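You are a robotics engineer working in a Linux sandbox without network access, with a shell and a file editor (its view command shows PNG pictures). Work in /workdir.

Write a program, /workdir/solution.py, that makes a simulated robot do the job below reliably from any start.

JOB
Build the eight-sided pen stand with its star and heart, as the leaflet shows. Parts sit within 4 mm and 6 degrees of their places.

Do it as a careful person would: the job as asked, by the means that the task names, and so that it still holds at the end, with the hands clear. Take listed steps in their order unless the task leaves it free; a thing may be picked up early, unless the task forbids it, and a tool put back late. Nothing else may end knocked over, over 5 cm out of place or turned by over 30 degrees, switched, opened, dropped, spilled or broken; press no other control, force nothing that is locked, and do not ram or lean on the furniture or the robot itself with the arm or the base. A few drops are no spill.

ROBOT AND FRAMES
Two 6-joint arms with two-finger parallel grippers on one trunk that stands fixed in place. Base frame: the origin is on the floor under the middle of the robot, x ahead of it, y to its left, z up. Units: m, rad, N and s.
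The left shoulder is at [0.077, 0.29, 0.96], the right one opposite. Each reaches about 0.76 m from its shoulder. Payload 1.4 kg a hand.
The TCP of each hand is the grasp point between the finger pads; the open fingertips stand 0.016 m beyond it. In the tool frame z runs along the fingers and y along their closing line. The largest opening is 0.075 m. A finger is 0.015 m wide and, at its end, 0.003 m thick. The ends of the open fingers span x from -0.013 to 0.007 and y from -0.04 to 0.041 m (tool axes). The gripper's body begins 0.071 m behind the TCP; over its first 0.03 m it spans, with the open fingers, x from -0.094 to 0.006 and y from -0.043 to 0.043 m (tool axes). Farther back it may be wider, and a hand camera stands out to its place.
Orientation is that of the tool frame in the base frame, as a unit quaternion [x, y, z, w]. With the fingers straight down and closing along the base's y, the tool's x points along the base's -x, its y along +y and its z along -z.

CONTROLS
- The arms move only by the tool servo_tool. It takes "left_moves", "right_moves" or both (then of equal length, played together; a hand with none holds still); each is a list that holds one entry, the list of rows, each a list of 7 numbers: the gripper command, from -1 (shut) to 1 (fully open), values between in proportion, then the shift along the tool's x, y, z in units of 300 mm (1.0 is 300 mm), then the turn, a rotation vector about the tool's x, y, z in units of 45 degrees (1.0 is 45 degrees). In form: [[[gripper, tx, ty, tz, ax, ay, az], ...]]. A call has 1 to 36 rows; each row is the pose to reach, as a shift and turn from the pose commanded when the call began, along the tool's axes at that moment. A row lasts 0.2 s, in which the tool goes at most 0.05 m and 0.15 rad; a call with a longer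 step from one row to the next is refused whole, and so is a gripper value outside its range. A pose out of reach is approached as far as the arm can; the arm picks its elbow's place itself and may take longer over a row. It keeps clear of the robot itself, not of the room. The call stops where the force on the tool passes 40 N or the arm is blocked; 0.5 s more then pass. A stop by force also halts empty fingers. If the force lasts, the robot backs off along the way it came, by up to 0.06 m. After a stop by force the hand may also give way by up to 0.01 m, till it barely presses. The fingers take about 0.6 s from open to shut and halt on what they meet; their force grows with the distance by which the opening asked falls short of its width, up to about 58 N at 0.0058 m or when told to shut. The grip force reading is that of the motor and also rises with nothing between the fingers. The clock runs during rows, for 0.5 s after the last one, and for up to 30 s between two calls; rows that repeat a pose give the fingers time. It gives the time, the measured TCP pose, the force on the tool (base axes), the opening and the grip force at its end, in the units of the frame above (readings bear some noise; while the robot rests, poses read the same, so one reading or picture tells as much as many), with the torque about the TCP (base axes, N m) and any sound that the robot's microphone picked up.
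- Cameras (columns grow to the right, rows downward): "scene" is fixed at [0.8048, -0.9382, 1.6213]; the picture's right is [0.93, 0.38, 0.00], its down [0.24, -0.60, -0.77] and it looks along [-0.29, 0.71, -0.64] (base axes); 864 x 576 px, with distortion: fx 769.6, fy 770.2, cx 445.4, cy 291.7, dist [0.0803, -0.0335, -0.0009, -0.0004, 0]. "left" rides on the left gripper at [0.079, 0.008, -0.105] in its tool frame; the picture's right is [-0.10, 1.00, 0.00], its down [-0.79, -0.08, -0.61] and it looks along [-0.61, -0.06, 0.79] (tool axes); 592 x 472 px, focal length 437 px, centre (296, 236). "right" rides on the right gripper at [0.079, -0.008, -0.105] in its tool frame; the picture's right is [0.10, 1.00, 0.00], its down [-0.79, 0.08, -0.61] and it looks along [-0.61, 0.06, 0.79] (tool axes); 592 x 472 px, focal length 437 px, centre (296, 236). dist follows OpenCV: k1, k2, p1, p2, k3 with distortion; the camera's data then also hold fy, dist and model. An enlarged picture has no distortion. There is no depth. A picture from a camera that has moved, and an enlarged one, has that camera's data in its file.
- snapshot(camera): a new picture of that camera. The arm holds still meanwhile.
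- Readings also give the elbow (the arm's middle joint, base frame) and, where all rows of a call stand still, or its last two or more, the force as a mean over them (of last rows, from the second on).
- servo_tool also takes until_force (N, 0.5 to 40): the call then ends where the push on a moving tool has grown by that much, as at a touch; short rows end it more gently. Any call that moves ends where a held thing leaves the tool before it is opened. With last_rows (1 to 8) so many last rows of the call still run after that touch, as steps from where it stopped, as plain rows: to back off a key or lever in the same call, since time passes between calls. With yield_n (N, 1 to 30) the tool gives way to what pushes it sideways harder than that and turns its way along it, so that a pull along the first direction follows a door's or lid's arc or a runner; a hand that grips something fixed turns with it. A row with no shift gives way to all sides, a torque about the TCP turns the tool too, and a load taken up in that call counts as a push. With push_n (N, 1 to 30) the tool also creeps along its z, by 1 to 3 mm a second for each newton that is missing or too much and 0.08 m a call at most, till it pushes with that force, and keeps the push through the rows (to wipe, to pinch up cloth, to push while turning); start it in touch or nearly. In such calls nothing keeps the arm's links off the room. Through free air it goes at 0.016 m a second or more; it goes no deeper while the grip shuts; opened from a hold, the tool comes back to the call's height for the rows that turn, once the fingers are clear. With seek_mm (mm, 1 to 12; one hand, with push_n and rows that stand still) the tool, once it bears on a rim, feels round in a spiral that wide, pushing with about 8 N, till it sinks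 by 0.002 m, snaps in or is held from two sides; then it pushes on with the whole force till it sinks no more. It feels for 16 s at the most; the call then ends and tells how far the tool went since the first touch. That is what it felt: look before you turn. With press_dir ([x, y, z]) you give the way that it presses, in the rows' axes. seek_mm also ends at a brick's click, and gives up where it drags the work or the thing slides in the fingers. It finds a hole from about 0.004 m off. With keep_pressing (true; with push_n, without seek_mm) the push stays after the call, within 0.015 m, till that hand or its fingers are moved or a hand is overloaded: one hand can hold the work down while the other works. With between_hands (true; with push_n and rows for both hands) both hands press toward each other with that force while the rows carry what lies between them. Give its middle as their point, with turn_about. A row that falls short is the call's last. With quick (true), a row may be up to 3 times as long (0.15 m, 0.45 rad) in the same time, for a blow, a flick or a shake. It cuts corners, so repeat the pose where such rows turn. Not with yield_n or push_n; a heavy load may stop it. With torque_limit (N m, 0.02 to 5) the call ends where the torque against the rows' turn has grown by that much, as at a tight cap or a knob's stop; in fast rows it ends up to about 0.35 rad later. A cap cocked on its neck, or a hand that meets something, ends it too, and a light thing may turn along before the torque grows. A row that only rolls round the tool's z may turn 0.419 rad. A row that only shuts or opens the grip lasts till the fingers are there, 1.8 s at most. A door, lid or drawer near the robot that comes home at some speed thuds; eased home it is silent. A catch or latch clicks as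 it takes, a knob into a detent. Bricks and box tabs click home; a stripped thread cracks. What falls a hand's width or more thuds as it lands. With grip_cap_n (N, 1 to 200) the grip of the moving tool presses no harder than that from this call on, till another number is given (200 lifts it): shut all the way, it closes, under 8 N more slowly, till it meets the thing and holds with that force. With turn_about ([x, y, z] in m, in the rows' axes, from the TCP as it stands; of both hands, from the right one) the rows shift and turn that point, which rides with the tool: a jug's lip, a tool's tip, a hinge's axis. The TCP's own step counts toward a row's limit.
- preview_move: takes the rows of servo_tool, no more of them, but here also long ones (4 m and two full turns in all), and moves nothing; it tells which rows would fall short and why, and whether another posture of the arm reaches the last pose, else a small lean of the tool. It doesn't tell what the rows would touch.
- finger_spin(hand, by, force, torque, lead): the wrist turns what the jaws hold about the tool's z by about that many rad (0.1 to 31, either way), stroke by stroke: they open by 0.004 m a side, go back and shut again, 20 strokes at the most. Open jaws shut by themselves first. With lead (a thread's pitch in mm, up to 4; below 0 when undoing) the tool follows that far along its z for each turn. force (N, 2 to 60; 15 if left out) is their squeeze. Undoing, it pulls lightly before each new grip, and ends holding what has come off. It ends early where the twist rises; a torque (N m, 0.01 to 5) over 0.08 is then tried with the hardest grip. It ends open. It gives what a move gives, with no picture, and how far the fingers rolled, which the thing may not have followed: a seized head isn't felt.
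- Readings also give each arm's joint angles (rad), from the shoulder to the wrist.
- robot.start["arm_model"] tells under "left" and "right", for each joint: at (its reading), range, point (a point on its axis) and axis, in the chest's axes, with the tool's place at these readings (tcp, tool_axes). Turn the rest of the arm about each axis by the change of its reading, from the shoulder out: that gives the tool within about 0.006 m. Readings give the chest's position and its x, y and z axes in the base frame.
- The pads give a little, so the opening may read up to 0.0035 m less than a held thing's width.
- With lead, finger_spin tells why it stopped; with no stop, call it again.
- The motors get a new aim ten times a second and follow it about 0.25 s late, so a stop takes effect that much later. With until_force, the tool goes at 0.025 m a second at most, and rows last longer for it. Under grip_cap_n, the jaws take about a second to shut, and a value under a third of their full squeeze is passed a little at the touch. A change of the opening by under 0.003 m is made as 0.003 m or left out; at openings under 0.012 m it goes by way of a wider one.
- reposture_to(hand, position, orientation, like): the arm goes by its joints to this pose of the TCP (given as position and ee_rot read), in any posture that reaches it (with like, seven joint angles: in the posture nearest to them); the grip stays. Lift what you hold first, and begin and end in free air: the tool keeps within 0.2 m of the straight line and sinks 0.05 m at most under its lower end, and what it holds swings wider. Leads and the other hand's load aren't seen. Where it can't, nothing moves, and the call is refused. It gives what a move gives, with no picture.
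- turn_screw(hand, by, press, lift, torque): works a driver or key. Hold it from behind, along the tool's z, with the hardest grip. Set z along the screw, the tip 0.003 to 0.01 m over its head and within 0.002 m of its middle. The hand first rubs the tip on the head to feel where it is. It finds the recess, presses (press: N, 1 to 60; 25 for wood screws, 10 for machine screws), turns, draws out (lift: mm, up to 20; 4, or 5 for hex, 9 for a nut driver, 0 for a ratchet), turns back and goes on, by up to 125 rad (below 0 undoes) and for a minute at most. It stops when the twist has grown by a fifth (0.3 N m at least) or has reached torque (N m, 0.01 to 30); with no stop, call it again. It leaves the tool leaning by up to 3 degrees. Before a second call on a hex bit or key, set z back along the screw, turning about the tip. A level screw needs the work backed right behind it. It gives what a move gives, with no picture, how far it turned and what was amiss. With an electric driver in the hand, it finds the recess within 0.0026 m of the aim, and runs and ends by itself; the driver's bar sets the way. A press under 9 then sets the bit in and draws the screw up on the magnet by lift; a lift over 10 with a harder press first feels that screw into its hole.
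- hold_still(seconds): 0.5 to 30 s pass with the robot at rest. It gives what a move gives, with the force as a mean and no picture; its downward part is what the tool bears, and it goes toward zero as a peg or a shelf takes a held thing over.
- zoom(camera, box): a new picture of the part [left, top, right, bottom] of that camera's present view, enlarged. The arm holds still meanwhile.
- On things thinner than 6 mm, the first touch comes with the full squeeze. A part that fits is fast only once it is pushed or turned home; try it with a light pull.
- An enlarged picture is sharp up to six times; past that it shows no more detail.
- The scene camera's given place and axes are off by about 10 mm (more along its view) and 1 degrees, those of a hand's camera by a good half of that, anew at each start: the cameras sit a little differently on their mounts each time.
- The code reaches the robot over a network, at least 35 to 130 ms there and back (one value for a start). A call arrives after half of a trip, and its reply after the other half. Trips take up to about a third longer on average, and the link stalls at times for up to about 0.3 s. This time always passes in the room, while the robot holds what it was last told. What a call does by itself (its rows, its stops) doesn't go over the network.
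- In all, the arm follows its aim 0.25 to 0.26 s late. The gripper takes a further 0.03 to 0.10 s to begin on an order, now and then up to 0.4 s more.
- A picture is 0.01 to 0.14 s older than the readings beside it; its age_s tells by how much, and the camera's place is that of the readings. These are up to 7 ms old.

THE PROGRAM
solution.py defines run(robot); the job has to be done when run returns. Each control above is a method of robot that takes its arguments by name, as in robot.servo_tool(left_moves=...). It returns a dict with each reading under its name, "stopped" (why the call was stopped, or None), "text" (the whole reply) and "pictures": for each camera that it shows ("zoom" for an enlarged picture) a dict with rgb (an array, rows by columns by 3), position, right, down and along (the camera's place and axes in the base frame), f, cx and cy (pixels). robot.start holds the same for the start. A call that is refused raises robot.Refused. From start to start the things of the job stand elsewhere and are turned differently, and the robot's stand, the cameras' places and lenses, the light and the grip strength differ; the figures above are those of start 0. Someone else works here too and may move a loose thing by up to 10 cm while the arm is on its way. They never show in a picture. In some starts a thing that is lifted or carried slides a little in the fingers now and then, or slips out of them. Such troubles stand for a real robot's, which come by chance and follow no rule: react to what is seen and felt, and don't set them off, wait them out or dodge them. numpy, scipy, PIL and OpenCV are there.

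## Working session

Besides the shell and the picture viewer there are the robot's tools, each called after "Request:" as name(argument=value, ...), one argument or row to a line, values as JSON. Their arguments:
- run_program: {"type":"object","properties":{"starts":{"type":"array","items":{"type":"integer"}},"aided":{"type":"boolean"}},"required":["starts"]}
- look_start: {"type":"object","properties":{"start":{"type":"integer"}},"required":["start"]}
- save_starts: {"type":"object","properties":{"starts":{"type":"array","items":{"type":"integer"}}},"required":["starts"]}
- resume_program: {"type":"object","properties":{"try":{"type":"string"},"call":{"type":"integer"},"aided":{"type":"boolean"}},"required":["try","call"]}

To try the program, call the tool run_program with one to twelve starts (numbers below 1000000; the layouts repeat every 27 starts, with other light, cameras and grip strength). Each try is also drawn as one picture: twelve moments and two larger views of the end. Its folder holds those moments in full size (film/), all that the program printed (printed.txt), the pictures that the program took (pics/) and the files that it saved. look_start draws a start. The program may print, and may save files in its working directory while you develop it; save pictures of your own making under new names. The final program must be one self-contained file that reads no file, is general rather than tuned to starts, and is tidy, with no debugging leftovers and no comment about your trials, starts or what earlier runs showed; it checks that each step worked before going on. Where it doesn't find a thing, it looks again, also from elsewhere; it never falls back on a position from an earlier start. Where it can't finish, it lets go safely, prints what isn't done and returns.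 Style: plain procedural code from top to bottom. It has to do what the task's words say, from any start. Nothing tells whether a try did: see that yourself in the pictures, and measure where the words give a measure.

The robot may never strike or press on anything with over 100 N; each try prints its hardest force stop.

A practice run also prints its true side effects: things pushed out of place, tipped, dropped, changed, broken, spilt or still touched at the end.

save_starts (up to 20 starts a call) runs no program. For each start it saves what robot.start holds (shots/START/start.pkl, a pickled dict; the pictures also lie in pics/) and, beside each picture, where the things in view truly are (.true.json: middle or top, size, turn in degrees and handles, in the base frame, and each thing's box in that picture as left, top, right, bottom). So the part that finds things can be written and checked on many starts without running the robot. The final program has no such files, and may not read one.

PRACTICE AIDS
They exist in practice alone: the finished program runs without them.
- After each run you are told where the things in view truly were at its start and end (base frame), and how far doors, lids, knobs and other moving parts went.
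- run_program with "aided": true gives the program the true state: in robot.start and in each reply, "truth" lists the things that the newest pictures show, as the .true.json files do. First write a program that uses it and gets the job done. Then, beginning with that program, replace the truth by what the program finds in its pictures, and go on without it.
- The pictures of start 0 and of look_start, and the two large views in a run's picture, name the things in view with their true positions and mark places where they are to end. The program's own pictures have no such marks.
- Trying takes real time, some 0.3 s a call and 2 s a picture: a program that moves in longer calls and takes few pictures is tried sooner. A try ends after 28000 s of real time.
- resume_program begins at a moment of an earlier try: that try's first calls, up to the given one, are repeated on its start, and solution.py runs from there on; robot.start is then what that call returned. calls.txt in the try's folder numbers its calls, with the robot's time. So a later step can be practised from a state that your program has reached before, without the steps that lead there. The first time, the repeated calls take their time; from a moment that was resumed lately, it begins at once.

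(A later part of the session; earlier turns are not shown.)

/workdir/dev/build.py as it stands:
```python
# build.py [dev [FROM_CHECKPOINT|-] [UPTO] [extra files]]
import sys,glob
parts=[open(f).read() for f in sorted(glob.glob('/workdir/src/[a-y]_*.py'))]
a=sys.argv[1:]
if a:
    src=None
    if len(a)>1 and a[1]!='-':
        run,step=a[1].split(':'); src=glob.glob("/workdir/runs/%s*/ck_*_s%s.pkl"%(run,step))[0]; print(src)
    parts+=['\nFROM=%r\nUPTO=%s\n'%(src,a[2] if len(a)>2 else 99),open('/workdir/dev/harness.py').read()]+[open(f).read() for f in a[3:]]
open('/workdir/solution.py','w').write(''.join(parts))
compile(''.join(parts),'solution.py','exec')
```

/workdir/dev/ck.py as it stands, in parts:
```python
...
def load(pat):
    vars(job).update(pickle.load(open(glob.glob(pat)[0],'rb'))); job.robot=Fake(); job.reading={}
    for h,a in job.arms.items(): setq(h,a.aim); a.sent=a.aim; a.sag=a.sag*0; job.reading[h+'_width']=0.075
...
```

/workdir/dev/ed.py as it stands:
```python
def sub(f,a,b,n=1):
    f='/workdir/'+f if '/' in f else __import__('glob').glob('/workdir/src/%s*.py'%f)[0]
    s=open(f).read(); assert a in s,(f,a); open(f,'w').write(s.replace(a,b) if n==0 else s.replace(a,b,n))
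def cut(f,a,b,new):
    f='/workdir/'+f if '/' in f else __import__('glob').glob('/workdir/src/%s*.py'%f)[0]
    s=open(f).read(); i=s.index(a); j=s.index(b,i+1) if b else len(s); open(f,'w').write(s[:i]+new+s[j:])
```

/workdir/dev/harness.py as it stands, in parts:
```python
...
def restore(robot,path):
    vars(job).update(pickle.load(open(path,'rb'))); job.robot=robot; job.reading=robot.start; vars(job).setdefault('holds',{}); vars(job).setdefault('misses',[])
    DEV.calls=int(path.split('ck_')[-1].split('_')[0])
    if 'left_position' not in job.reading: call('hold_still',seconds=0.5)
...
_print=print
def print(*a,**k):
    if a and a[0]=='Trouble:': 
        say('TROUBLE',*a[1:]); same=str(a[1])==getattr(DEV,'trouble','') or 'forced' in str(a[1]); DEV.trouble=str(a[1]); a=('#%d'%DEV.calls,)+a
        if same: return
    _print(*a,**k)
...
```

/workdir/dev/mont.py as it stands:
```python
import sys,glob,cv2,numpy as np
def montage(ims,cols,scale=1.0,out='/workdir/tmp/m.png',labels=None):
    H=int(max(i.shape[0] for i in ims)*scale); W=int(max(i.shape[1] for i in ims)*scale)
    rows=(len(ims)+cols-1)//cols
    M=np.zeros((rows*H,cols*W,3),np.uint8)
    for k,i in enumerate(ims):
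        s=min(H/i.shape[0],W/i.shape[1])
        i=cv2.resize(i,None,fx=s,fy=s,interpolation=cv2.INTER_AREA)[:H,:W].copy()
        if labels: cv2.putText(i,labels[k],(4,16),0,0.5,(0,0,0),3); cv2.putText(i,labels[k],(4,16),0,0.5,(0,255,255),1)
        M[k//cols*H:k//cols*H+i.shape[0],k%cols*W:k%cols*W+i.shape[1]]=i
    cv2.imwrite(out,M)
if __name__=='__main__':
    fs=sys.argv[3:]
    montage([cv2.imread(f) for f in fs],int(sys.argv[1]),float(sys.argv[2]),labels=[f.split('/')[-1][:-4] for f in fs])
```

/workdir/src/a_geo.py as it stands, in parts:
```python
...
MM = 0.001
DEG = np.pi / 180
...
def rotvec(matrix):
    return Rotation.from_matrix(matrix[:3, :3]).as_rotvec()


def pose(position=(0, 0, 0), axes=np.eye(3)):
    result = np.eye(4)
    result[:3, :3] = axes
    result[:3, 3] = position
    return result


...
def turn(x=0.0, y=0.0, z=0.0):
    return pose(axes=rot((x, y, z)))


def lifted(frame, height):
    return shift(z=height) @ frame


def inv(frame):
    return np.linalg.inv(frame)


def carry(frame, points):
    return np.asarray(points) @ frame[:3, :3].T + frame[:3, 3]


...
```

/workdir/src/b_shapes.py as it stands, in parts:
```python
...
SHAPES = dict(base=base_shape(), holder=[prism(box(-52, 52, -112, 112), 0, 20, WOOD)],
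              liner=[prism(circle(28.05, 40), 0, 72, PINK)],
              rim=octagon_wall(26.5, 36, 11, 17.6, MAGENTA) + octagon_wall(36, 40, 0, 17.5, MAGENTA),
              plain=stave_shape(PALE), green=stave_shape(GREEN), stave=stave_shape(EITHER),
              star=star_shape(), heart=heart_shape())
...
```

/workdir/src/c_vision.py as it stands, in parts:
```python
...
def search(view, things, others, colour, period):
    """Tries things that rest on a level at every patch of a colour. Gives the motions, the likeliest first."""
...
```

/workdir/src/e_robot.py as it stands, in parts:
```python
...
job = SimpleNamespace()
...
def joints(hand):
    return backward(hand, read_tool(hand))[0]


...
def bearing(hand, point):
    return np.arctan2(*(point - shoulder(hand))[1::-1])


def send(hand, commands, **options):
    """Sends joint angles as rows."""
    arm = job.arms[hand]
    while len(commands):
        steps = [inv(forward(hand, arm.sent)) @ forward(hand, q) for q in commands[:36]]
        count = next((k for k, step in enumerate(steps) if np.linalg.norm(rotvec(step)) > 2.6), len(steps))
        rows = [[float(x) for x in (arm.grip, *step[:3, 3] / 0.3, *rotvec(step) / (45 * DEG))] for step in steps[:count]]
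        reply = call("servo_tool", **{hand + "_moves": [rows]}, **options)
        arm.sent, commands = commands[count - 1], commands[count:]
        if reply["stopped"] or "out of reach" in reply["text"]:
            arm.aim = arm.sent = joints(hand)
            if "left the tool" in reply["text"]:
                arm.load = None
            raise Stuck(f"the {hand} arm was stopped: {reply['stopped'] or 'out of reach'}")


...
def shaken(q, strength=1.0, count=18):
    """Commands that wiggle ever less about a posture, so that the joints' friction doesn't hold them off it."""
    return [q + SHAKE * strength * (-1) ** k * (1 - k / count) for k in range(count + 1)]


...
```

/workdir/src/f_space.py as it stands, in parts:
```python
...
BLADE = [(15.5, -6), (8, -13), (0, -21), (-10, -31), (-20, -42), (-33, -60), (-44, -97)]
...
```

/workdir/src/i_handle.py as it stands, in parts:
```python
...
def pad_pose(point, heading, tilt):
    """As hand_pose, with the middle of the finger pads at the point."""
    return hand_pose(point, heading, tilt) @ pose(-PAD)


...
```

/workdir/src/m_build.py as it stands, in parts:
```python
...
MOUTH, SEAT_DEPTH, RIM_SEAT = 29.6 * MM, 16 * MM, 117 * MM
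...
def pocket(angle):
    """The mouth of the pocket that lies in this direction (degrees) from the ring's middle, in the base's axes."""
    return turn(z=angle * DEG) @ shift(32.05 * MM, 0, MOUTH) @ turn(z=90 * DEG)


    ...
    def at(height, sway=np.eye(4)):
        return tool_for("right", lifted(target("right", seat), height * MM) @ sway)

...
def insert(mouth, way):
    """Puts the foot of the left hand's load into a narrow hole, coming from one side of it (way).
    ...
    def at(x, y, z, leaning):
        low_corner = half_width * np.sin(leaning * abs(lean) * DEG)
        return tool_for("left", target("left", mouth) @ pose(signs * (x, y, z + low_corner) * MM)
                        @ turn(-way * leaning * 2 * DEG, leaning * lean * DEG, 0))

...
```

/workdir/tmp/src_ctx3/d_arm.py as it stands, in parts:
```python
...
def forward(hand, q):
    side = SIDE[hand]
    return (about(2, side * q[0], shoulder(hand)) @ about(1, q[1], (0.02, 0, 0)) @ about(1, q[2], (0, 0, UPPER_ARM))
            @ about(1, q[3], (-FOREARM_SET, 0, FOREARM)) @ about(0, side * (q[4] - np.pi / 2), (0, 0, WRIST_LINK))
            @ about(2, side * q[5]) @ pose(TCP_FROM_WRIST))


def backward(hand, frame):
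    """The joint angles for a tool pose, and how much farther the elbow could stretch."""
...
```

```bash
cd /workdir && cat > tmp/sag2.py <<'E'
exec(open('dev/lib.py').read())
np.set_printoptions(precision=1,suppress=True,linewidth=200)
import collections
files=sorted(glob.glob('runs/040_*/log.pkl')+glob.glob('runs/033_*/log.pkl'))
def cart(hand,q,dq):
    A,B=forward(hand,q),forward(hand,q+dq); p=np.array([0.06,0,0.075,1]); d=(B@p-A@p)[:3]
    b=bearing(hand,A[:3,3]); return turn(z=-b)[:3,:3]@d*1000
res=collections.defaultdict(lambda:collections.defaultdict(list))
for f in files:
    d=pickle.load(open(f,'rb')); ns={e['n'] for e in d}
    opts={'settle':None,'all.2':(0.2,'tsh'),'all.35':(0.35,'tsh'),'work.3':(0.3,'sh'),'work.5':(0.5,'sh'),'hov.5':(0.5,'h'),'near.25':(0.25,'wsh'),'near.4':(0.4,'wsh')}
    est={k:np.zeros(6) for k in opts}
    for e in d:
        if e['hand']!='left': continue
        by=e['by']; kind=None
        if 'settle' in by[-1:]: kind='s'; o=e['sent']-e['q']
        elif by[-1]=='play':
            o=e['sag']+e['aim']-e['q']
            if 'travel' in by: kind='t' if 'park' in by or 'learn_arm' in by else 'w'
            elif 'insert' in by[-5:] and 'centre_load' not in by and 'let_go' not in by and (e['n']+1 not in ns or (e['n']+1 in ns and e['n']+2 not in ns and 'nudge' not in by)): kind='h'
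        if kind is None: continue
        if kind=='h' and 'nudge' in by:
            for k in opts: res[k][f].append(cart('left',e['q'],(e['sag'] if k=='settle' else est[k])-o))
        for k,v in opts.items():
            if v and (kind in v[1] or (kind=='w' and 't' in v[1])): est[k]+=v[0]*(o-est[k])
for k in res:
    A=np.vstack([np.array(v) for v in res[k].values()])
    M=np.array([np.mean(v,0) for v in res[k].values()])
    print(k,'mean',A.mean(0),'rms',np.sqrt((A**2).mean(0)),'p95',np.percentile(np.abs(A),95,0),'worst run mean',np.abs(M).max(0),len(A))
E
python3 tmp/sag2.py
```

```text
settle mean [-0.   0.1 -0.7] rms [1.8 0.9 2.7] p95 [3.3 1.7 5.3] worst run mean [1.6 0.5 3. ] 546
all.2 mean [-0.1  0.1 -0.4] rms [1.7 0.8 2.6] p95 [3.4 1.7 5.8] worst run mean [0.9 0.4 2.3] 546
all.35 mean [-0.1  0.1 -0.1] rms [1.7 0.8 2.8] p95 [3.5 1.7 6. ] worst run mean [0.9 0.4 2.1] 546
work.3 mean [-0.1 -0.  -0.2] rms [1.7 0.8 2.7] p95 [3.4 1.7 5.7] worst run mean [0.8 0.3 2. ] 546
work.5 mean [-0.  -0.  -0.1] rms [1.8 0.8 2.9] p95 [3.9 1.7 6.5] worst run mean [0.9 0.3 1.9] 546
hov.5 mean [-0.  -0.  -0.1] rms [1.8 0.9 2.9] p95 [3.9 1.7 6.4] worst run mean [0.9 0.3 2. ] 546
near.25 mean [-0.1  0.1 -0.2] rms [1.7 0.8 2.7] p95 [3.4 1.7 5.7] worst run mean [0.9 0.4 2.2] 546
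near.4 mean [-0.1  0.  -0. ] rms [1.8 0.8 2.8] p95 [3.6 1.7 6.3] worst run mean [1.  0.4 2. ] 546
```

```bash
cd /workdir && cat > tmp/tries.py <<'E'
import pickle,glob,re,sys,numpy as np
for f in sorted(sum([glob.glob('runs/%s_*/log.pkl'%r) for r in sys.argv[1:]],[])):
    d=pickle.load(open(f,'rb')); L=open(f[:-3]+'txt').read().split('\n')
    marks=[(int(l.split()[0][1:]),int(l.split()[2])) for l in L if '=====' in l]+[(99999,99)]
    out=[]
    for (a,s),(b,_) in zip(marks,marks[1:]):
        if s<3 or s==11: continue
        es=[e for e in d if a<e['n']<=b and e['hand']=='left']; ns={e['n'] for e in d}
        # landings: nudge in insert not followed by pictures
        n=sum(1 for e in es if e['by'][-4:-2]==['insert','nudge'] and e['n']+1 in ns)
        t=[re.search(r'tilt (\d+)',l).group(1) for l in L if 'pinch' in l and a<int(l.split()[0][1:])<=b]
        out.append('%2d/%s'%(n,t[-1] if t else '?'))
    print(f.split('/')[1][4:].ljust(9),' '.join(out))
E
python3 tmp/tries.py 033 040
```

```text
start44    1/35  1/35  1/35  1/35  4/35  1/35  1/35  1/35  1/35  2/70
start45    1/50  1/50  2/50  1/50  1/45  1/45  2/55  1/55  3/45  1/70
start46    1/40  1/40  1/35  1/35  1/35  2/35  1/40  1/45  1/35  3/70
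start54    1/45  1/45  1/45  1/45  1/45  1/45  1/45  1/50  1/35  1/70
start55    1/35  1/35  1/35  1/35  1/35  1/35  1/40  1/40  2/35  1/70
start56    1/35  1/35  1/35  1/35  1/35  1/35  1/35  1/35  2/35  1/70
start57    1/35  1/35  1/35  1/35  1/35  1/35  1/40  2/40  2/35  1/70
start58    2/45  1/45  1/40  1/40  1/40  1/40  1/45  1/45  1/35  1/70
start60    1/45  1/45  1/45  1/45  1/45  1/40  2/50  1/50  1/35  1/70
start63    1/45  1/45  1/45  1/45  1/40  1/40  1/45  1/50  1/35  1/70
start66    1/40  1/40  1/40  1/45  1/40  1/40  2/45  1/50  1/35  1/70
start135   1/45  1/45  1/45  1/45  1/45  1/45  1/45  1/50  1/35  1/70
start136   1/35  1/35  1/35  1/35  1/35  1/35  2/40  1/40  1/35  1/70
start137   1/35  1/35  1/35  1/35  1/35  1/35  1/35  1/35  1/35  1/70
start138   1/35  1/35  1/35  1/35  1/35  1/35  1/40  1/40  1/35  1/70
start139   1/40  1/45  1/40  1/45  2/40  1/40  1/45  1/45  2/35  1/70
start140   1/50  1/50  2/50  1/45  1/45  1/45  1/50 17/55  1/40  1/70
start141   1/45  1/45  1/45  2/45  1/40  1/40  1/50  1/50  1/35  3/70
start142   1/35  1/35  1/35  1/35  1/35  1/35  1/35  1/35  1/35  1/70
start143   1/40  1/40  1/40  1/40  1/40  1/40  1/45  1/45  1/35  1/70
start144   1/40  1/40  1/45  1/45  1/40  1/40  2/45  1/50  2/35  3/70
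start145   1/35  1/35  1/35  1/35  1/35  1/35  1/35  1/40  2/35  1/70
start146   2/50  2/50  2/50  1/50 13/50 10/50 13/55  2/55  1/45  2/70
```

```bash
cd /workdir && grep -h "=====" runs/040_start146/log.txt | cut -c1-28 | tr '\n' ';'; echo; cat > tmp/ins.py <<'E'
import sys,re
run,lo,hi=sys.argv[1],int(sys.argv[2]),int(sys.argv[3])
out=[];last=None
for l in open('runs/%s/log.txt'%run):
    n=int(l.split()[0][1:]) if l.startswith('#') else -1
    if not lo<=n<=hi: continue
    if 'measure' in l:
        m=re.search(r'err \[([^\]]*)\] at \(([^|]*)\|',l); last=n
        out.append('\n#%d M at(%s) err(%s)'%(n,m.group(2).strip(),' '.join(m.group(1).split())) if m else '\n'+l.strip())
    elif 'offset' in l and n!=last:
        last=n; a,b=re.findall(r'\[([^\]]*)\]',l); out.append(' >(%s F%s)'%(' '.join(a.split()),','.join('%.0f'%float(x) for x in b.split())))
    elif 'TROUBLE' in l or 'pinch' in l: out.append('\n'+l.strip()[:100])
t=''.join(out).split('\n')
print('\n'.join(x for x in t if '>' in x or ' M ' not in x))
E
python3 tmp/ins.py 040_start146 320 640
```

```text
#0 ===== 0 the parts are fou;#34 ===== 1 the base is in r;#67 ===== 2 the liner is on ;#113 ===== 3 stave 1 is in 2;#157 ===== 4 stave 2 is in 2;#198 ===== 5 stave 3 is in 3;#267 ===== 6 stave 4 is in 4;#306 ===== 7 stave 5 is in 4;#510 ===== 8 stave 6 is in 7;#653 ===== 9 stave 7 is in 9;#821 ===== 10 stave 8 is in ;#873 ===== 11 the rim is on ;#917 ===== 12 the star is in;#979 ===== 13 the heart is i;

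#332   pinch stave 0  tilt 50 off 4 width 0.0029 (1.1 -0.8 0.3 | 0.1 0.1 0.0)
#341 M at(-1.9 -0.6 8.3) err(0.2 0.8 1.1) >(0.7 1.1 2.2 F1,-0,2) >(6.1 -0.1 1. F0,1,2)
#348 M at(-1.6 0.3 6.4) err(-0.1 1.3 0.2) >(0.4 -0.6 2.8 F4,-3,0) >(5.2 0. -0.5 F-9,6,0) >(5.7 -0.1 0.4 F-1,1,2)
#362 M at(-0.6 -1.0 11.0) err(-0.4 1.4 -0.3) >(2. -0.6 2.4 F2,-2,1) >(4.7 -1.7 0.4 F4,-2,2)
#372 M at(-0.6 0.1 11.1) err(-0.8 1.4 -0.1) >(3.2 -0. 3.2 F-5,4,-0) >(6.5 0.5 -0.1 F4,-3,2)
#382 M at(-1.7 -0.8 7.8) err(-0.2 1.5 0.5) >(1.7 -0.9 3.1 F3,-1,2) >(4.8 -1.2 0.7 F3,-2,1)
#395 M at(0.5 -1.6 12.2) err(0.2 0.9 0.) >(2.6 -2.1 0.2 F-3,3,1) >(5.5 -1.1 1.4 F4,-2,2)
#408 M at(-0.6 1.0 8.9) err(-0.4 2.3 -0.4) >(0.7 1.9 0.8 F4,-2,1) >(0.9 -0.6 -0.7 F3,-2,2)
#418 M at(-4.7 -0.8 7.5) err(-0.1 1.9 -0.8) >(-0. -2. 0.5 F-1,1,2) >(4.6 -1.4 0.4 F-8,7,1) >(6. -0.6 1.3 F3,-2,1)
#432 M at(-2.4 -0.6 8.3) err(0. 1.2 0.1) >(2.7 0.6 4.2 F2,-2,1) >(6.8 -1.3 0.8 F3,-2,2)
#435 TROUBLE the green part does not go into its hole
#452 M at(3.2 -1.1 14.9) err(0.2 1.2 -0.2) >(0.4 -1.3 0.1 F-1,-1,1) >(1.1 -2.2 -0.9 F-3,3,1) >(1.3 -3.1 -0.3 F3,-3,2)
#463 M at(-3.3 -0.1 8.3) err(-0.1 0.8 -0.) >(2.3 -1.7 4.8 F1,-0,1) >(5.4 -1.5 0.5 F5,-3,3)
#476 M at(-0.8 -1.9 8.3) err(0.1 1.3 -0.9) >(3. -0.5 4.4 F1,-2,2) >(5.3 -2.2 0.5 F4,-3,3)
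#489 M at(-6.3 0.7 7.4) err(-0.3 1.7 0.1) >(0.7 3. 0.9 F-1,1,-1) >(0.5 0.3 -9. F4,-3,0) >(1.3 1.1 -13.8 F4,-4,1)
#518   pinch stave 3  tilt 50 off -11 width 0.0029 (-0.3 1.3 0.4 | -0.2 0.0 -0.2)
#533 M at(-2.4 0.6 7.5) err(-0.7 0.1 -0.8) >(1.2 -0.8 4.9 F0,0,1) >(1.1 0.9 -1.8 F2,-4,1)
#543 M at(-1.4 0.8 7.0) err(0.2 0.4 -1.3) >(-1.1 -0.9 0.7 F2,-3,0) >(4.2 0.8 -2.1 F-3,2,0) >(7.3 0.8 -0.7 F4,-5,2)
#554 M at(-2.5 1.6 6.6) err(0.1 0.4 -0.7) >(0. -0.6 1.8 F4,-4,-0) >(5.1 0.8 -1.5 F-3,3,1) >(7.9 0.2 -1.1 F3,-3,1)
#568 M at(-7.5 0.2 5.4) err(-0.5 0.5 -1.1) >(0.8 -1.1 1.9 F-3,4,0) >(6.2 0.2 -0.4 F2,-3,0)
#575 M at(-3.6 0.1 4.9) err(-0.7 0.1 -0.5) >(-0.3 0.1 1.4 F3,-3,1) >(6.7 -0.8 -0.4 F-4,4,-1) >(9. 0.2 0.2 F6,-6,2)
#589 M at(-0.5 2.3 8.5) err(-0.8 0.6 -0.8) >(3.1 0.9 4.3 F-1,0,1) >(5.6 1.7 -0.8 F-1,2,0)
#602 M at(-1.6 -2.3 7.7) err(-0.3 0.8 -0.6) >(0.4 -0.9 -0.3 F-2,1,-0) >(6.2 -0.7 -0.8 F-5,5,0) >(7.8 -1.1 -0. F3,-3,2)
#610 M at(-0.6 0.7 10.1) err(-0.5 0.4 -0.2) >(1.5 1.7 4.6 F1,-2,-0) >(5.6 1.3 0.6 F3,-4,2)
#623 M at(-6.0 0.0 7.2) err(-0.6 0.3 -1.3) >(1.1 -0.6 1.6 F4,-4,1) >(6.3 -0.6 0. F3,-4,1)
#626 TROUBLE the green part does not go into its hole
#627 TROUBLE the left hand finds no free way
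```

```bash
cd /workdir && cat > tmp/sag3.py <<'E'
exec(open('dev/lib.py').read())
np.set_printoptions(precision=1,suppress=True,linewidth=200)
d=pickle.load(open('runs/040_start146/log.pkl','rb'))
L=[e for e in d if e['hand']=='left']
e0=[e for e in L if e['n']<77][-1]
print('before',e0['n'],(e0['sent']-e0['q'])*1000)
D=forward('left',e0['q'])@inv(forward('left',e0['sent']))
print('offset of command, if reset',D[:3,3]*1000,rotvec(D)*1000)
e=[e for e in L if e['n']>330 and 'nudge' in e['by']][0]
print('predicted joint offset at work',(e['sent']-backward('left',D@forward('left',e['sent']))[0])*1000)
d=pickle.load(open('runs/040_start140/log.pkl','rb'))
for e in d:
    if 224<=e['n']<=230: print(e['n'],e['hand'],(e['sent']-e['q'])*1000,(e['q']-e['q0'])*1000)
E
python3 tmp/sag3.py
```

```text
before 23 [ -0.5 -16.4  18.4   2.3  -9.   -8.1]
offset of command, if reset [12.3  2.1 -1.4] [ 5.4 -5.   9.4]
predicted joint offset at work [  9.7 -26.6  51.2 -24.   -4.5   5.7]
226 left [0. 0. 0. 0. 0. 0.] [ 0.1 -2.4  5.7 -7.2  2.   1.4]
227 left [  0.7 -24.3 -15.7  19.5   1.1   0.2] [ -2.3 -57.2 -95.  154.1  -2.4  -1.2]
228 left [-3.7 -9.3  0.9 19.9 -8.3 -2.7] [-375.7 -930.6  605.7 1011.5  -53.8 -626.6]
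230 left [ 1.8 -3.8 -2.6 -0.5 -5.6  1.6] [ 310.6 1077.1 -860.5 -805.4  -11.4  589.2]
```

```bash
cd /workdir && cat > tmp/x1.py <<'E'

def run(robot):
    import glob
    restore(robot,glob.glob('/workdir/runs/040_start146/ck_*_s2.pkl')[0])
    for hand in('left','right'):
        a=job.arms[hand]; q0=joints(hand); old=a.sent.copy()
        _print(hand,'old sent - q',(old-q0)*1000)
        a.sent=a.aim=q0; a.sag=np.zeros(6)
        if hand=='right': a.grip=1.0
        for k in range(3):
            send(hand,shaken(q0)); _print(hand,'after shake q - q0',(joints(hand)-q0)*1000)
E
python3 dev/build.py dev - 99 tmp/x1.py
```

```text
(no output)
```

Request:
resume_program(
  try="040_start146",
  call=77,
  aided=true,
)

```text
start 146: the program ran to its end; ended at 172 s after 6 calls; force stops 0; side effects: none; picture: runs/041_start146/film.png
truly, at the start (base frame, m): pen stand base middle [0.605, -0.089, 0.76], turned -48.0 degrees; card liner middle [0.557, -0.192, 0.776], turned -28.0 degrees; eight-sided rim middle [0.685, -0.311, 0.749], turned 63.0 degrees; card star middle [0.5, 0.095, 0.814], turned -43.0 degrees; card heart middle [0.542, 0.053, 0.784], turned -43.0 degrees; plain stave middle [0.373, -0.046, 0.803], turned -43.0 degrees; green stave middle [0.405, -0.012, 0.803], turned -43.0 degrees; plain stave middle [0.444, -0.049, 0.803], turned -43.0 degrees; green stave middle [0.413, -0.083, 0.803], turned -43.0 degrees; plain stave middle [0.475, -0.015, 0.803], turned -43.0 degrees; green stave middle [0.436, 0.022, 0.803], turned -43.0 degrees; plain stave middle [0.467, 0.055, 0.803], turned -43.0 degrees; green stave middle [0.507, 0.019, 0.803], turned -43.0 degrees; stave holder middle [0.454, 0.001, 0.75], turned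 -43.0 degrees; pen stand leaflet middle [0.737, 0.078, 0.873], turned -49.0 degrees
truly, at the end (base frame, m): pen stand base middle [0.523, -0.128, 0.76], turned 53.0 degrees; card liner middle [0.556, -0.269, 0.776], turned -35.0 degrees; eight-sided rim middle [0.685, -0.311, 0.749], turned 63.0 degrees; card star middle [0.5, 0.095, 0.814], turned -43.0 degrees; card heart middle [0.542, 0.053, 0.784], turned -43.0 degrees; plain stave middle [0.373, -0.046, 0.803], turned -43.0 degrees; green stave middle [0.405, -0.012, 0.803], turned -43.0 degrees; plain stave middle [0.444, -0.049, 0.803], turned -43.0 degrees; green stave middle [0.413, -0.083, 0.803], turned -43.0 degrees; plain stave middle [0.475, -0.015, 0.803], turned -43.0 degrees; green stave middle [0.436, 0.022, 0.803], turned -43.0 degrees; plain stave middle [0.467, 0.055, 0.803], turned -43.0 degrees; green stave middle [0.507, 0.019, 0.803], turned -43.0 degrees; stave holder middle [0.454, 0.001, 0.75], turned -43.0 degrees; ridge beam middle [0.797, -0.49, 0.753], turned -48.0 degrees; roof half middle [0.867, -0.42, 0.755], turned -135.0 degrees
left old sent - q [ 0.9 -9.5  9.1 -0.3 -5.1 -5. ]
left after shake q - q0 [ 2.6  0.6  2.1 -1.4  2.9  2.1]
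left after shake q - q0 [ 0.8  1.5  2.7 -0.   0.2 -4.1]
left after shake q - q0 [ 0.7  2.4  2.4 -0.9  0.8  0.3]
right old sent - q [ -340.   -616.6   -95.2  1359.1  -235.1 -1137.3]
right after shake q - q0 [-0.   2.4  5.8 -3.8 -1.1  2.6]
right after shake q - q0 [-1.3  2.8  4.1 -2.6 -2.   1.7]
right after shake q - q0 [-0.   2.8  0.5  5.7  0.1  0.1]
```

```bash
cd /workdir && cat > tmp/sag2.py <<'E'
exec(open('dev/lib.py').read())
np.set_printoptions(precision=1,suppress=True,linewidth=200)
import collections
files=[f for f in sorted(glob.glob('runs/040_*/log.pkl')+glob.glob('runs/033_*/log.pkl')) if '146' not in f]
def cart(hand,q,dq):
    A,B=forward(hand,q),forward(hand,q+dq); p=np.array([0.06,0,0.075,1]); d=(B@p-A@p)[:3]
    b=bearing(hand,A[:3,3]); return turn(z=-b)[:3,:3]@d*1000
res=collections.defaultdict(lambda:collections.defaultdict(list)); O=collections.defaultdict(list); SS=collections.defaultdict(list)
for f in files:
    d=pickle.load(open(f,'rb')); ns={e['n'] for e in d}
    opts={'settle':None,'zero':(0,''),'s.15':(0.15,'s'),'all.1':(0.1,'tsh'),'all.2':(0.2,'tsh'),'t.1':(0.1,'t'),'ts.1':(0.1,'ts'),'hov.15':(0.15,'h'),'hov.3':(0.3,'h')}
    est={k:np.zeros(6) for k in opts}
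    for e in d:
        by=e['by']; kind=None
        if 'settle' in by[-1:]: SS[e['hand'],f].append(e['sent']-e['q'])
        if e['hand']!='left': continue
        if 'settle' in by[-1:]: kind='s'; o=e['sent']-e['q']
        elif by[-1]=='play':
            o=e['sag']+e['aim']-e['q']
            if 'travel' in by: kind='t' if 'park' in by or 'learn_arm' in by else 'w'
            elif 'insert' in by[-5:] and 'centre_load' not in by and 'let_go' not in by and (e['n']+1 not in ns or (e['n']+1 in ns and e['n']+2 not in ns and 'nudge' not in by)): kind='h'
        if kind is None: continue
        if kind=='h' and 'nudge' in by:
            O[f].append(o)
            if len(O[f])<25:
              for k in opts: res[k][f].append(cart('left',e['q'],(e['sag'] if k=='settle' else est[k])-o))
        for k,v in opts.items():
            if v and (kind in v[1] or (kind=='w' and 't' in v[1])): est[k]+=v[0]*(o-est[k])
for k in res:
    A=np.vstack([np.array(v) for v in res[k].values()])
    M=np.array([np.mean(v,0) for v in res[k].values()])
    print(k,'mean',A.mean(0),'rms',np.sqrt((A**2).mean(0)),'p95',np.percentile(np.abs(A),95,0),'run mean sd',M.std(0),'worst',np.abs(M).max(0),len(A))
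M=np.array([np.mean(v,0) for v in O.values()])*1000; print('hover offset mean',M.mean(0),'sd between runs',M.std(0))
for h in('left','right'):
    M=np.array([np.mean(v,0) for k,v in SS.items() if k[0]==h])*1000; W=np.array([np.std(v,0) for k,v in SS.items() if k[0]==h])*1000; print(h,'settle offset mean',M.mean(0),'sd between',M.std(0),'within',W.mean(0))
E
python3 tmp/sag2.py
```

```text
settle mean [-0.4  0.1 -1.1] rms [1.6 0.9 2.7] p95 [3.  1.7 5.3] run mean sd [0.4 0.2 0.7] worst [1.6 0.5 3. ] 420
zero mean [-1.5  0.3 -3.1] rms [2.1 1.  3.9] p95 [3.8 1.9 7. ] run mean sd [0.5 0.4 0.8] worst [2.8 1.3 5.4] 420
s.15 mean [-0.7  0.1 -1.7] rms [1.7 0.9 3. ] p95 [3.2 1.7 5.7] run mean sd [0.4 0.2 0.7] worst [1.9 0.5 3.3] 420
all.1 mean [-0.2  0.1 -0.6] rms [1.5 0.8 2.5] p95 [3.  1.7 5.5] run mean sd [0.3 0.2 0.6] worst [0.8 0.4 2.5] 420
all.2 mean [-0.1  0.1 -0.3] rms [1.6 0.8 2.6] p95 [3.1 1.7 6. ] run mean sd [0.3 0.2 0.7] worst [0.9 0.4 2.3] 420
t.1 mean [-0.4  0.2 -1.5] rms [1.6 0.9 2.9] p95 [3.2 1.9 5.6] run mean sd [0.5 0.4 0.8] worst [1.2 0.9 3.9] 420
ts.1 mean [-0.4  0.2 -1.3] rms [1.6 0.9 2.8] p95 [3.2 1.9 5.4] run mean sd [0.4 0.3 0.7] worst [0.9 0.6 3.4] 420
hov.15 mean [-0.1  0.  -0.5] rms [1.6 0.8 2.6] p95 [3.1 1.7 5.6] run mean sd [0.3 0.2 0.6] worst [0.8 0.3 2.3] 420
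hov.3 mean [-0.1 -0.  -0.2] rms [1.7 0.8 2.7] p95 [3.3 1.6 6. ] run mean sd [0.3 0.2 0.7] worst [0.9 0.3 2.1] 420
hover offset mean [ 0.3 -3.  -4.2  1.2 -0.3 -0.3] sd between runs [0.8 1.6 2.7 2.7 1.3 1.4]
left settle offset mean [ 0.3 -1.9 -3.   0.4 -0.1  0.2] sd between [0.8 1.1 1.  1.9 1.4 1.2] within [1.1 1.9 2.7 3.3 2.  1.9]
right settle offset mean [-0.2 -3.2 -1.6 -1.3  0.5  0.4] sd between [0.7 1.9 3.5 1.7 0.8 0.7] within [1.  3.4 5.7 4.5 2.  1.9]
```

```bash
cd /workdir && cat > tmp/e1.py <<'E'
import sys; sys.path.insert(0,'dev')
from ed import *
sub('e_','''            arm.aim = arm.sent = joints(hand)
            if "left the tool" in reply["text"]:
''','''            for each in job.arms if reply["stopped"] else [hand]:
                job.arms[each].aim = job.arms[each].sent = joints(each)
            if "left the tool" in reply["text"]:
''')
E
python3 tmp/e1.py; python3 tmp/ins.py 040_start140 406 613; python3 tmp/ins.py 040_start146 653 821
```

```text
#414   pinch stave 6  tilt 55 off -11 width 0.0029 (1.1 -1.3 1.1 | 0.1 -0.1 0.1)
#426 M at(-2.8 -0.1 10.2) err(0.4 0.1 -1.1) >(-1.7 -0.4 1.1 F-1,-1,1) >(1.9 -0.6 -0.3 F-8,6,-0) >(1.9 -0.5 0. F2,-5,2)
#437 M at(-2.6 -0.3 10.5) err(0.5 -0.1 -0.7) >(-1.9 -0.4 1.5 F-1,-0,1) >(6.5 -2.1 2.5 F0,-1,0) >(8.8 -1.6 1.8 F4,-4,0)
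#451 M at(-3.8 1.2 6.6) err(0.9 -0.2 -0.6) >(-2.6 0.7 -1.7 F-4,3,1) >(4. 0.2 1.3 F-2,0,-0) >(6.9 -0.1 0.1 F-0,-1,0)
#465 M at(-2.3 -1.5 12.9) err(1. 0.1 -1.3) >(-2.6 -1.1 -0.8 F-6,6,1) >(1.3 -0.7 -0.9 F-5,6,0) >(1.6 -0.4 -0.1 F2,-3,2)
#473 M at(-3.3 -0.4 12.0) err(0.1 -0.1 -1.3) >(-1.6 0.3 1.3 F-1,0,1) >(1. -0. -0.5 F-4,3,1) >(1.5 -0.1 -0.4 F1,-4,1)
#481 M at(-1.8 2.1 12.0) err(0.3 0.4 -1.2) >(-1.9 2.7 1.8 F-0,-1,1) >(1.9 2. 0.1 F-8,7,0) >(2.6 1.5 1.4 F4,-6,1)
#492 M at(-0.5 -1.9 11.5) err(0.3 0.7 -0.7) >(-2. -1.8 1.7 F-1,-0,1) >(2.5 -1.2 0.3 F1,-0,1) >(2.4 -1.1 0.7 F3,-4,2)
#500 M at(-3.9 0.8 10.0) err(0.2 0. -1.3) >(-2.1 0.4 1.6 F1,-2,2) >(1.6 0.2 -0.1 F-4,3,2) >(1.5 0.3 0.1 F2,-3,2)
#508 M at(-2.6 -1.3 12.4) err(0.6 0.4 -0.8) >(-1.8 -0.4 0.7 F2,-3,2) >(2.3 -1.2 0.3 F1,-2,2) >(2.3 -0.7 0.1 F-0,-1,1)
#512 TROUBLE the green part does not go into its hole
#529 M at(-3.9 -0.9 7.1) err(0.4 0.1 -0.1) >(-0.1 0.2 0.2 F-6,5,0) >(2. -0. -0.6 F-4,4,-1) >(6.4 -0.6 0.2 F5,-6,1)
#537 M at(-2.4 0.4 14.7) err(-0.3 -0. -0.6) >(-1.9 0.4 0.5 F-1,0,1) >(2.4 -0.4 1.1 F2,-2,1) >(2.4 0.1 1.3 F2,-4,2)
#545 M at(-2.5 0.7 12.1) err(-0.3 0.4 -1.2) >(-2.3 1.1 1.2 F-2,2,1) >(1.8 0.6 0.3 F-5,4,0) >(2.6 0.3 1.6 F5,-6,2)
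#553 M at(-3.3 -1.1 9.7) err(0.3 0.5 -1.6) >(-2.3 -1.1 1. F0,-1,1) >(4.7 -2.4 1. F-6,6,2) >(7.8 -2.1 1.6 F4,-5,0)
#561 M at(-3.6 -0.0 9.9) err(-0.2 0.2 -1.4) >(-1.7 0.1 1.8 F-0,-1,1) >(1.5 -0.4 -0.3 F-4,2,1) >(1.5 0.1 -0.8 F2,-4,1)
#572 M at(-3.4 2.4 10.3) err(-0.3 -0.1 -1.) >(-2.4 2.6 0.8 F-0,-0,2) >(1.7 1.8 -0.3 F-0,-0,2) >(1.9 1.8 0. F3,-3,1)
#583 M at(-4.2 -0.9 9.1) err(0.1 0. -1.2) >(-1.5 -1.7 2. F-1,1,3) >(1.9 -1.5 0.1 F-8,7,1) >(2.9 -1.5 1.3 F2,-3,2)
#591 M at(-2.1 1.1 12.4) err(0.4 -1.2 -0.8) >(-2.2 1.4 1.2 F-1,-0,2) >(0.8 1.2 -1.4 F-2,2,1) >(0.7 1. -9.9 F3,-4,-1) >(2.1 1. -11.8 F3,-3,2)

#664   pinch stave 7  tilt 35 off 75 width 0.0029 (-0.0 0.2 1.5 | 0.1 -0.0 -0.3)
#679   pinch stave 5  tilt 55 off -1 width 0.0029 (1.3 0.5 -0.4 | -0.1 0.1 -0.1)
#688 M at(-0.8 -0.2 13.6) err(1.4 0.1 1.5) >(1.6 -0.7 3.4 F1,-1,1) >(7.4 -0.1 2.5 F3,-1,1)
#695 M at(-1.1 -0.2 11.2) err(1.2 0.1 0.) >(-1.1 -1.4 1. F1,0,1) >(2.8 0.3 0.7 F0,1,1) >(2.7 -0.7 1.2 F4,-2,1)
#703 M at(-1.9 -0.7 8.4) err(0.6 -0.3 -0.8) >(-1.3 -1.6 0.9 F-1,1,1) >(2.9 -1.4 1.4 F-5,4,0) >(6.7 -0.5 1.2 F3,-2,2)
#711 M at(-1.5 -0.0 10.2) err(0.2 -0.1 -1.1) >(-0.3 -0.1 0.1 F0,-0,2) >(2.3 0.2 -0. F-5,5,0) >(2.7 0.5 0.4 F3,-2,3)
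#719 M at(-0.8 -0.9 11.1) err(0.8 0.4 -1.1) >(0. -0.3 0.7 F1,0,2) >(8.1 0.2 2.5 F-2,1,1) >(10.4 0.1 1.4 F6,-4,1)
#727 M at(-1.4 -2.4 10.7) err(0.6 0.1 -1.5) >(-0.2 -2.5 0.7 F1,-1,2) >(5.4 -2.4 0.7 F0,1,2) >(5.5 -1.8 1.3 F6,-4,4)
#741 M at(-0.4 1.4 11.9) err(0.8 -0.1 -1.3) >(-0.8 1.1 0.1 F1,-0,1) >(2.1 1. -0.3 F-1,1,1) >(2.3 1.1 0. F4,-3,2)
#749 M at(-1.2 -1.0 9.9) err(0.6 0.2 -1.3) >(-0.9 -1.5 -1. F1,-0,1) >(2. -1.2 -0.5 F-4,6,1) >(2.1 -0.9 -0. F3,-2,2)
#757 M at(-1.6 1.2 9.0) err(0.8 0.2 -1.2) >(-1.2 0.7 -0.9 F-1,1,1) >(1.9 1.2 -0.6 F-1,1,3) >(1.8 1.2 -0.4 F-0,0,3)
#761 TROUBLE the green part does not go into its hole
#772 M at(-4.2 0.2 7.5) err(0.3 0.1 0.2) >(-0.3 -0.6 0.7 F4,-3,0) >(6.5 -0.4 2.7 F-1,2,-0) >(9.5 -0.1 0.9 F5,-4,1)
#783 M at(-1.9 0.1 9.5) err(0.4 0.3 -0.7) >(-0.6 0.3 -0.6 F0,0,1) >(2. 0.1 -0.2 F-1,1,2) >(2.5 0.1 0.4 F5,-4,1)
#791 M at(-3.0 -1.4 9.4) err(0.3 -0.4 -0.9) >(-0.9 -1.8 1.6 F0,0,2) >(2.1 -1.1 0.5 F-2,3,1) >(2.5 -1.4 0.9 F3,-2,1)
#799 M at(-0.8 0.9 12.0) err(-0.2 0.2 -0.2) >(-1. 0.9 -0.7 F-2,1,1) >(0.7 -0. -2.8 F-6,6,0) >(0.5 -0. -9.1 F7,-6,-1) >(2.2 -0.2 -10. F3,-2,4)
```

```bash
cd /workdir && sed -n 20,100p src/b_shapes.py
```

```text
    normals *= np.sign(((outline - outline.mean(0)) * normals).sum())
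    planes = np.r_[np.c_[normals, np.zeros(len(outline)), -(normals * outline).sum(1)],
                   [[0, 0, 1, -high], [0, 0, -1, low]]]
    edges = [(np.r_[corner, z], np.r_[side, 0]) for corner, side in zip(outline, sides) for z in (low, high)]
    edges += [(np.r_[corner, low], (high - low) * UP) for corner in outline]
    points, ways = [], []
    for start, way in edges:
        count = max(1, round(np.linalg.norm(way) / (2.5 * MM)))
        points += [start + way * (k + 0.5) / count for k in range(count)]
        ways += [way] * count
    points = carry(frame, points)
    middle = (points.min(0) + points.max(0)) / 2
    return dict(planes=planes @ inv(frame), points=points, ways=unit(np.array(ways)) @ frame[:3, :3].T,
                middle=middle, radius=np.linalg.norm(points - middle, axis=1).max() + 2 * MM, colour=colour)


def box(x0, x1, y0, y1):
    return [(x0, y0), (x1, y0), (x1, y1), (x0, y1)]


def circle(radius, count=32, centre=(0, 0)):
    angles = (np.arange(count) + 0.5) * 2 * np.pi / count
    return np.c_[np.cos(angles), np.sin(angles)] * radius + centre


def octagon_wall(inner, outer, low, high, colour):
    slope = np.tan(22.5 * DEG)
    side = [(inner, -inner * slope), (outer, -outer * slope), (outer, outer * slope), (inner, inner * slope)]
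    return [prism(side, low, high, colour, turn(z=k * 45 * DEG)) for k in range(8)]


def base_shape():
    """The origin lies on the table, under the middle of the ring; the block lies toward -x."""
    post = [(29.3, 10.15), (34.8, 10.15), (34.8, 14.41), (31.78, 17.43), (27.9, 13.54)]
    return ([prism(box(-104, 52, -52, 52), 0, 13.6, STRIPED), prism(box(-94, -62, -42, 42), 13.6, 29.6, WOOD),
             prism(circle(29.3 / np.cos(22.5 * DEG), 8), 13.6, 29.6, WOOD),
             prism(circle(24.5, 16), 29.6, 37.8, WOOD), prism(circle(21.7, 16), 37.8, 41.4, WOOD)]
            + [prism(post, 13.6, 29.6, WOOD, turn(z=k * 45 * DEG)) for k in range(8)]
            + octagon_wall(34.8, 42, 13.6, 29.6, MAGENTA))


def stave_shape(colour, width=19.5, thick=4, length=114):
    """The origin is the middle of the foot; the faces look along y."""
    radius = width / 4
    angles = np.linspace(0, np.pi, 6)
    stick = np.r_[[(-radius, 0), (radius, 0)], np.c_[np.cos(angles), np.sin(angles)] * radius + (0, length - radius)]
    return [prism(stick + (side * radius, 0), -thick / 2, thick / 2, colour, STANDING) for side in (-1, 1)]


def star_shape():
    tips = [26.8 * np.array([np.sin(a), np.cos(a)]) for a in np.arange(5) * 72 * DEG]
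    dips = [11.5 * np.array([np.sin(a), np.cos(a)]) for a in (np.arange(5) * 72 + 36) * DEG]
    return [prism(box(-4.75, 4.75, 0, 105), -1, 1, PALE, STANDING)] + [
        prism(np.array([(0, 0), dips[k - 1], tips[k], dips[k]]) + (0, 110.2), -2.5, 2.5, YELLOW, STANDING)
        for k in range(5)]


def heart_shape():
    lobe = np.array([(0, 42), (13, 54), (18.5, 62), (19.5, 68), (17, 74.5), (10, 77), (3.5, 74.5), (0, 69)])
    return [prism(box(-4.75, 4.75, 0, 55), -1, 1, PALE, STANDING)] + [
        prism(lobe * (side, 1), -2.5, 2.5, RED, STANDING) for side in (-1, 1)]


SHAPES = dict(base=base_shape(), holder=[prism(box(-52, 52, -112, 112), 0, 20, WOOD)],
              liner=[prism(circle(28.05, 40), 0, 72, PINK)],
              rim=octagon_wall(26.5, 36, 11, 17.6, MAGENTA) + octagon_wall(36, 40, 0, 17.5, MAGENTA),
              plain=stave_shape(PALE), green=stave_shape(GREEN), stave=stave_shape(EITHER),
              star=star_shape(), heart=heart_shape())

TABLE = 0.74
HOLDER_SLOTS = [(x, y) for x in (27, -27) for y in (-92, -46, 0, 46)]
SLOUCH = turn(x=-2.7 * DEG)


def in_holder(x, y):
    return shift(x * MM, (y + 0.3) * MM, 6 * MM) @ SLOUCH


def full_holder(frame):
    return ([("holder", frame), ("star", frame @ in_holder(-30, 96)), ("heart", frame @ in_holder(30, 96))]
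            + [("stave", frame @ in_holder(*slot)) for slot in HOLDER_SLOTS])
```

```bash
cd /workdir && cat > tmp/geo.py <<'E'
exec(open('dev/lib.py').read())
np.set_printoptions(precision=1,suppress=True,linewidth=200)
zs=np.arange(15.5,-30,-1.0); edge=np.interp(-zs,[-b[0] for b in BLADE],[b[1] for b in BLADE])
FING=np.array([(x,s*(2+t*(3+0.33*(15.5-z))),z) for z,e in zip(zs,edge) for x in np.linspace(e,5.5,int(3-e/1.5)) for s in(-1,1) for t in(0,.25,.5,.75,1)])*MM
def dist(P,F):
    return min((P@(s['planes']@inv(F))[:,:3].T+(s['planes']@inv(F))[:,3]).max(1).min() for s in SHAPES['plain'])*1000
mouth=pocket(90)   # way=+1
def nb(a,out): return lifted(pocket(a),-SEAT_DEPTH)@turn(x=out*DEG)
def run_(tilt,gx,gz,lean,outs,nout):
    hold=inv(pad_pose(np.array([gx,0,gz])*MM,0,tilt*DEG))
    M=mouth@turn(z=np.pi); way=1
    r=[]
    for (x,z,l),o in zip([(-2.5,0,1),(1,-1,1),(0.5,-3,0.9),(0.5,-6,0.7),(0,-10,0.3),(0,-13,0.1),(0,-16,0)],outs):
        S=M@pose(np.array([x,0,z])*MM)@turn(-way*o*DEG,l*lean*DEG,0); P=carry(S@inv(hold),FING)
        r.append('%4.1f/%4.1f'%(dist(P,nb(45,nout)),dist(P,nb(135,nout))))
    return ' '.join(r)
print('top of held stave r',np.hypot(*carry(mouth@turn(z=np.pi)@turn(x=-2*DEG),(0,0,.1))[:2]),'neighbour',np.hypot(*carry(nb(45,2),(0,0,.1))[:2]))
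for nout in(0,2):
  print('neighbours lean out',nout,' front/rear gaps')
  for tilt in(45,55):
    for tag,a in dict(now=(3,107,5,[2,2,1.8,1.4,.6,.2,0]),out35=(3,107,5,[3.5]*5+[2,0]),out5=(3,107,5,[5,5,5,4.5,3.5,2,0]),lean3=(3,107,3,[3.5]*5+[2,0]),gz110=(3,110,5,[3.5]*5+[2,0]),gx0=(0,109,5,[3.5]*5+[2,0]),g2=(2,109,4,[4,4,4,4,3.5,2,0])).items():
        print(tilt,tag.ljust(6),run_(tilt,*a,nout))
E
python3 tmp/geo.py
```

```text
top of held stave r 0.03553994967025009 neighbour 0.03553994967025009
neighbours lean out 0  front/rear gaps
45 now     2.8/11.4  0.3/12.9  0.1/11.4 -0.8/ 8.8  0.4/ 4.3  1.7/ 1.8  2.4/-0.5
45 out35   4.0/12.8  2.0/14.0  1.9/12.0  1.9/ 9.2  3.7/ 4.5  2.7/ 1.7  2.4/-0.5
45 out5    5.5/14.3  3.8/15.4  3.8/13.5  3.1/10.2  3.7/ 4.5  2.7/ 1.7  2.4/-0.5
45 lean3   6.4/10.9  3.8/12.2  3.4/10.3  3.2/ 7.8  4.4/ 3.8  2.9/ 1.6  2.4/-0.5
45 gz110   5.9/14.9  3.3/16.1  3.1/14.1  2.4/11.3  4.1/ 6.3  3.1/ 3.3  2.4/ 1.0
45 gx0     7.0/12.8  4.5/13.9  4.3/11.9  4.1/ 9.1  6.1/ 4.3  5.1/ 1.2  4.5/-1.0
45 g2      7.4/13.3  5.0/14.5  4.6/12.6  4.2/ 9.9  5.1/ 4.8  3.9/ 2.1  3.1/ 0.1
55 now     2.4/10.6  0.1/11.6 -0.2/ 9.5 -0.7/ 6.9 -0.3/ 2.1  1.0/-0.5  1.9/-1.9
55 out35   3.8/11.7  1.8/12.6  1.8/10.4  1.9/ 7.4  3.4/ 2.5  2.7/-0.2  1.9/-1.9
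55 out5    5.5/13.0  3.4/13.9  3.5/11.8  3.1/ 8.3  3.4/ 2.5  2.7/-0.2  1.9/-1.9
55 lean3   6.3/10.0  3.7/10.9  3.5/ 8.9  3.1/ 6.0  4.1/ 1.9  3.0/-0.4  1.9/-1.9
55 gz110   5.3/14.1  2.6/15.0  2.7/12.8  2.5/ 9.8  3.9/ 4.6  2.8/ 1.3  1.9/-1.1
55 gx0     6.8/12.1  4.1/13.0  4.2/10.8  4.0/ 7.7  5.7/ 2.6  4.9/-0.3  4.0/-2.0
55 g2      7.1/12.5  4.6/13.4  4.5/11.3  4.1/ 8.3  4.7/ 3.2  3.6/ 0.4  2.6/-1.9
neighbours lean out 2  front/rear gaps
45 now     2.8/13.0  0.3/14.3 -0.2/12.5 -0.1/10.2  2.5/ 5.7  3.7/ 3.1  4.5/ 0.9
45 out35   4.0/12.9  1.8/14.5  1.3/12.9  1.5/10.2  3.7/ 5.9  3.6/ 3.2  4.5/ 0.9
45 out5    5.6/13.9  3.1/15.2  2.9/13.3  2.6/10.4  3.7/ 5.9  3.6/ 3.2  4.5/ 0.9
45 lean3   6.4/11.0  3.8/12.5  3.4/11.0  3.2/ 8.6  4.4/ 5.2  3.8/ 2.9  4.5/ 0.9
45 gz110   5.9/14.5  3.3/15.9  3.1/14.2  2.4/11.9  4.1/ 7.4  3.6/ 4.7  4.6/ 2.4
45 gx0     7.0/12.5  4.5/13.8  4.3/12.3  4.1/ 9.9  6.0/ 5.2  5.7/ 2.6  6.6/ 0.4
45 g2      7.4/13.0  5.0/14.1  4.6/12.2  4.3/10.1  5.1/ 6.0  4.4/ 3.5  5.2/ 1.5
55 now     2.4/11.7 -0.2/12.7 -0.2/10.7 -0.7/ 8.1  1.8/ 3.4  3.1/ 0.9  3.9/-1.7
55 out35   3.8/11.9  1.5/12.9  1.4/10.9  1.3/ 8.4  3.4/ 3.5  2.9/ 1.1  3.9/-1.7
55 out5    5.6/12.7  2.9/13.6  3.0/11.5  2.5/ 8.4  3.4/ 3.5  2.9/ 1.1  3.9/-1.7
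55 lean3   6.3/10.0  3.7/11.0  3.5/ 9.1  3.1/ 7.1  4.1/ 3.1  3.2/ 1.0  3.9/-1.7
55 gz110   5.3/13.8  2.7/14.9  2.7/12.9  2.5/10.1  3.9/ 5.6  2.9/ 2.4  4.0/ 0.3
55 gx0     6.8/11.9  4.1/13.0  4.2/11.0  4.0/ 8.2  5.6/ 3.7  5.0/ 0.7  6.0/-1.8
55 g2      7.1/12.2  4.6/13.1  4.5/11.2  4.1/ 8.4  4.7/ 4.2  3.8/ 1.4  4.6/-0.9
```

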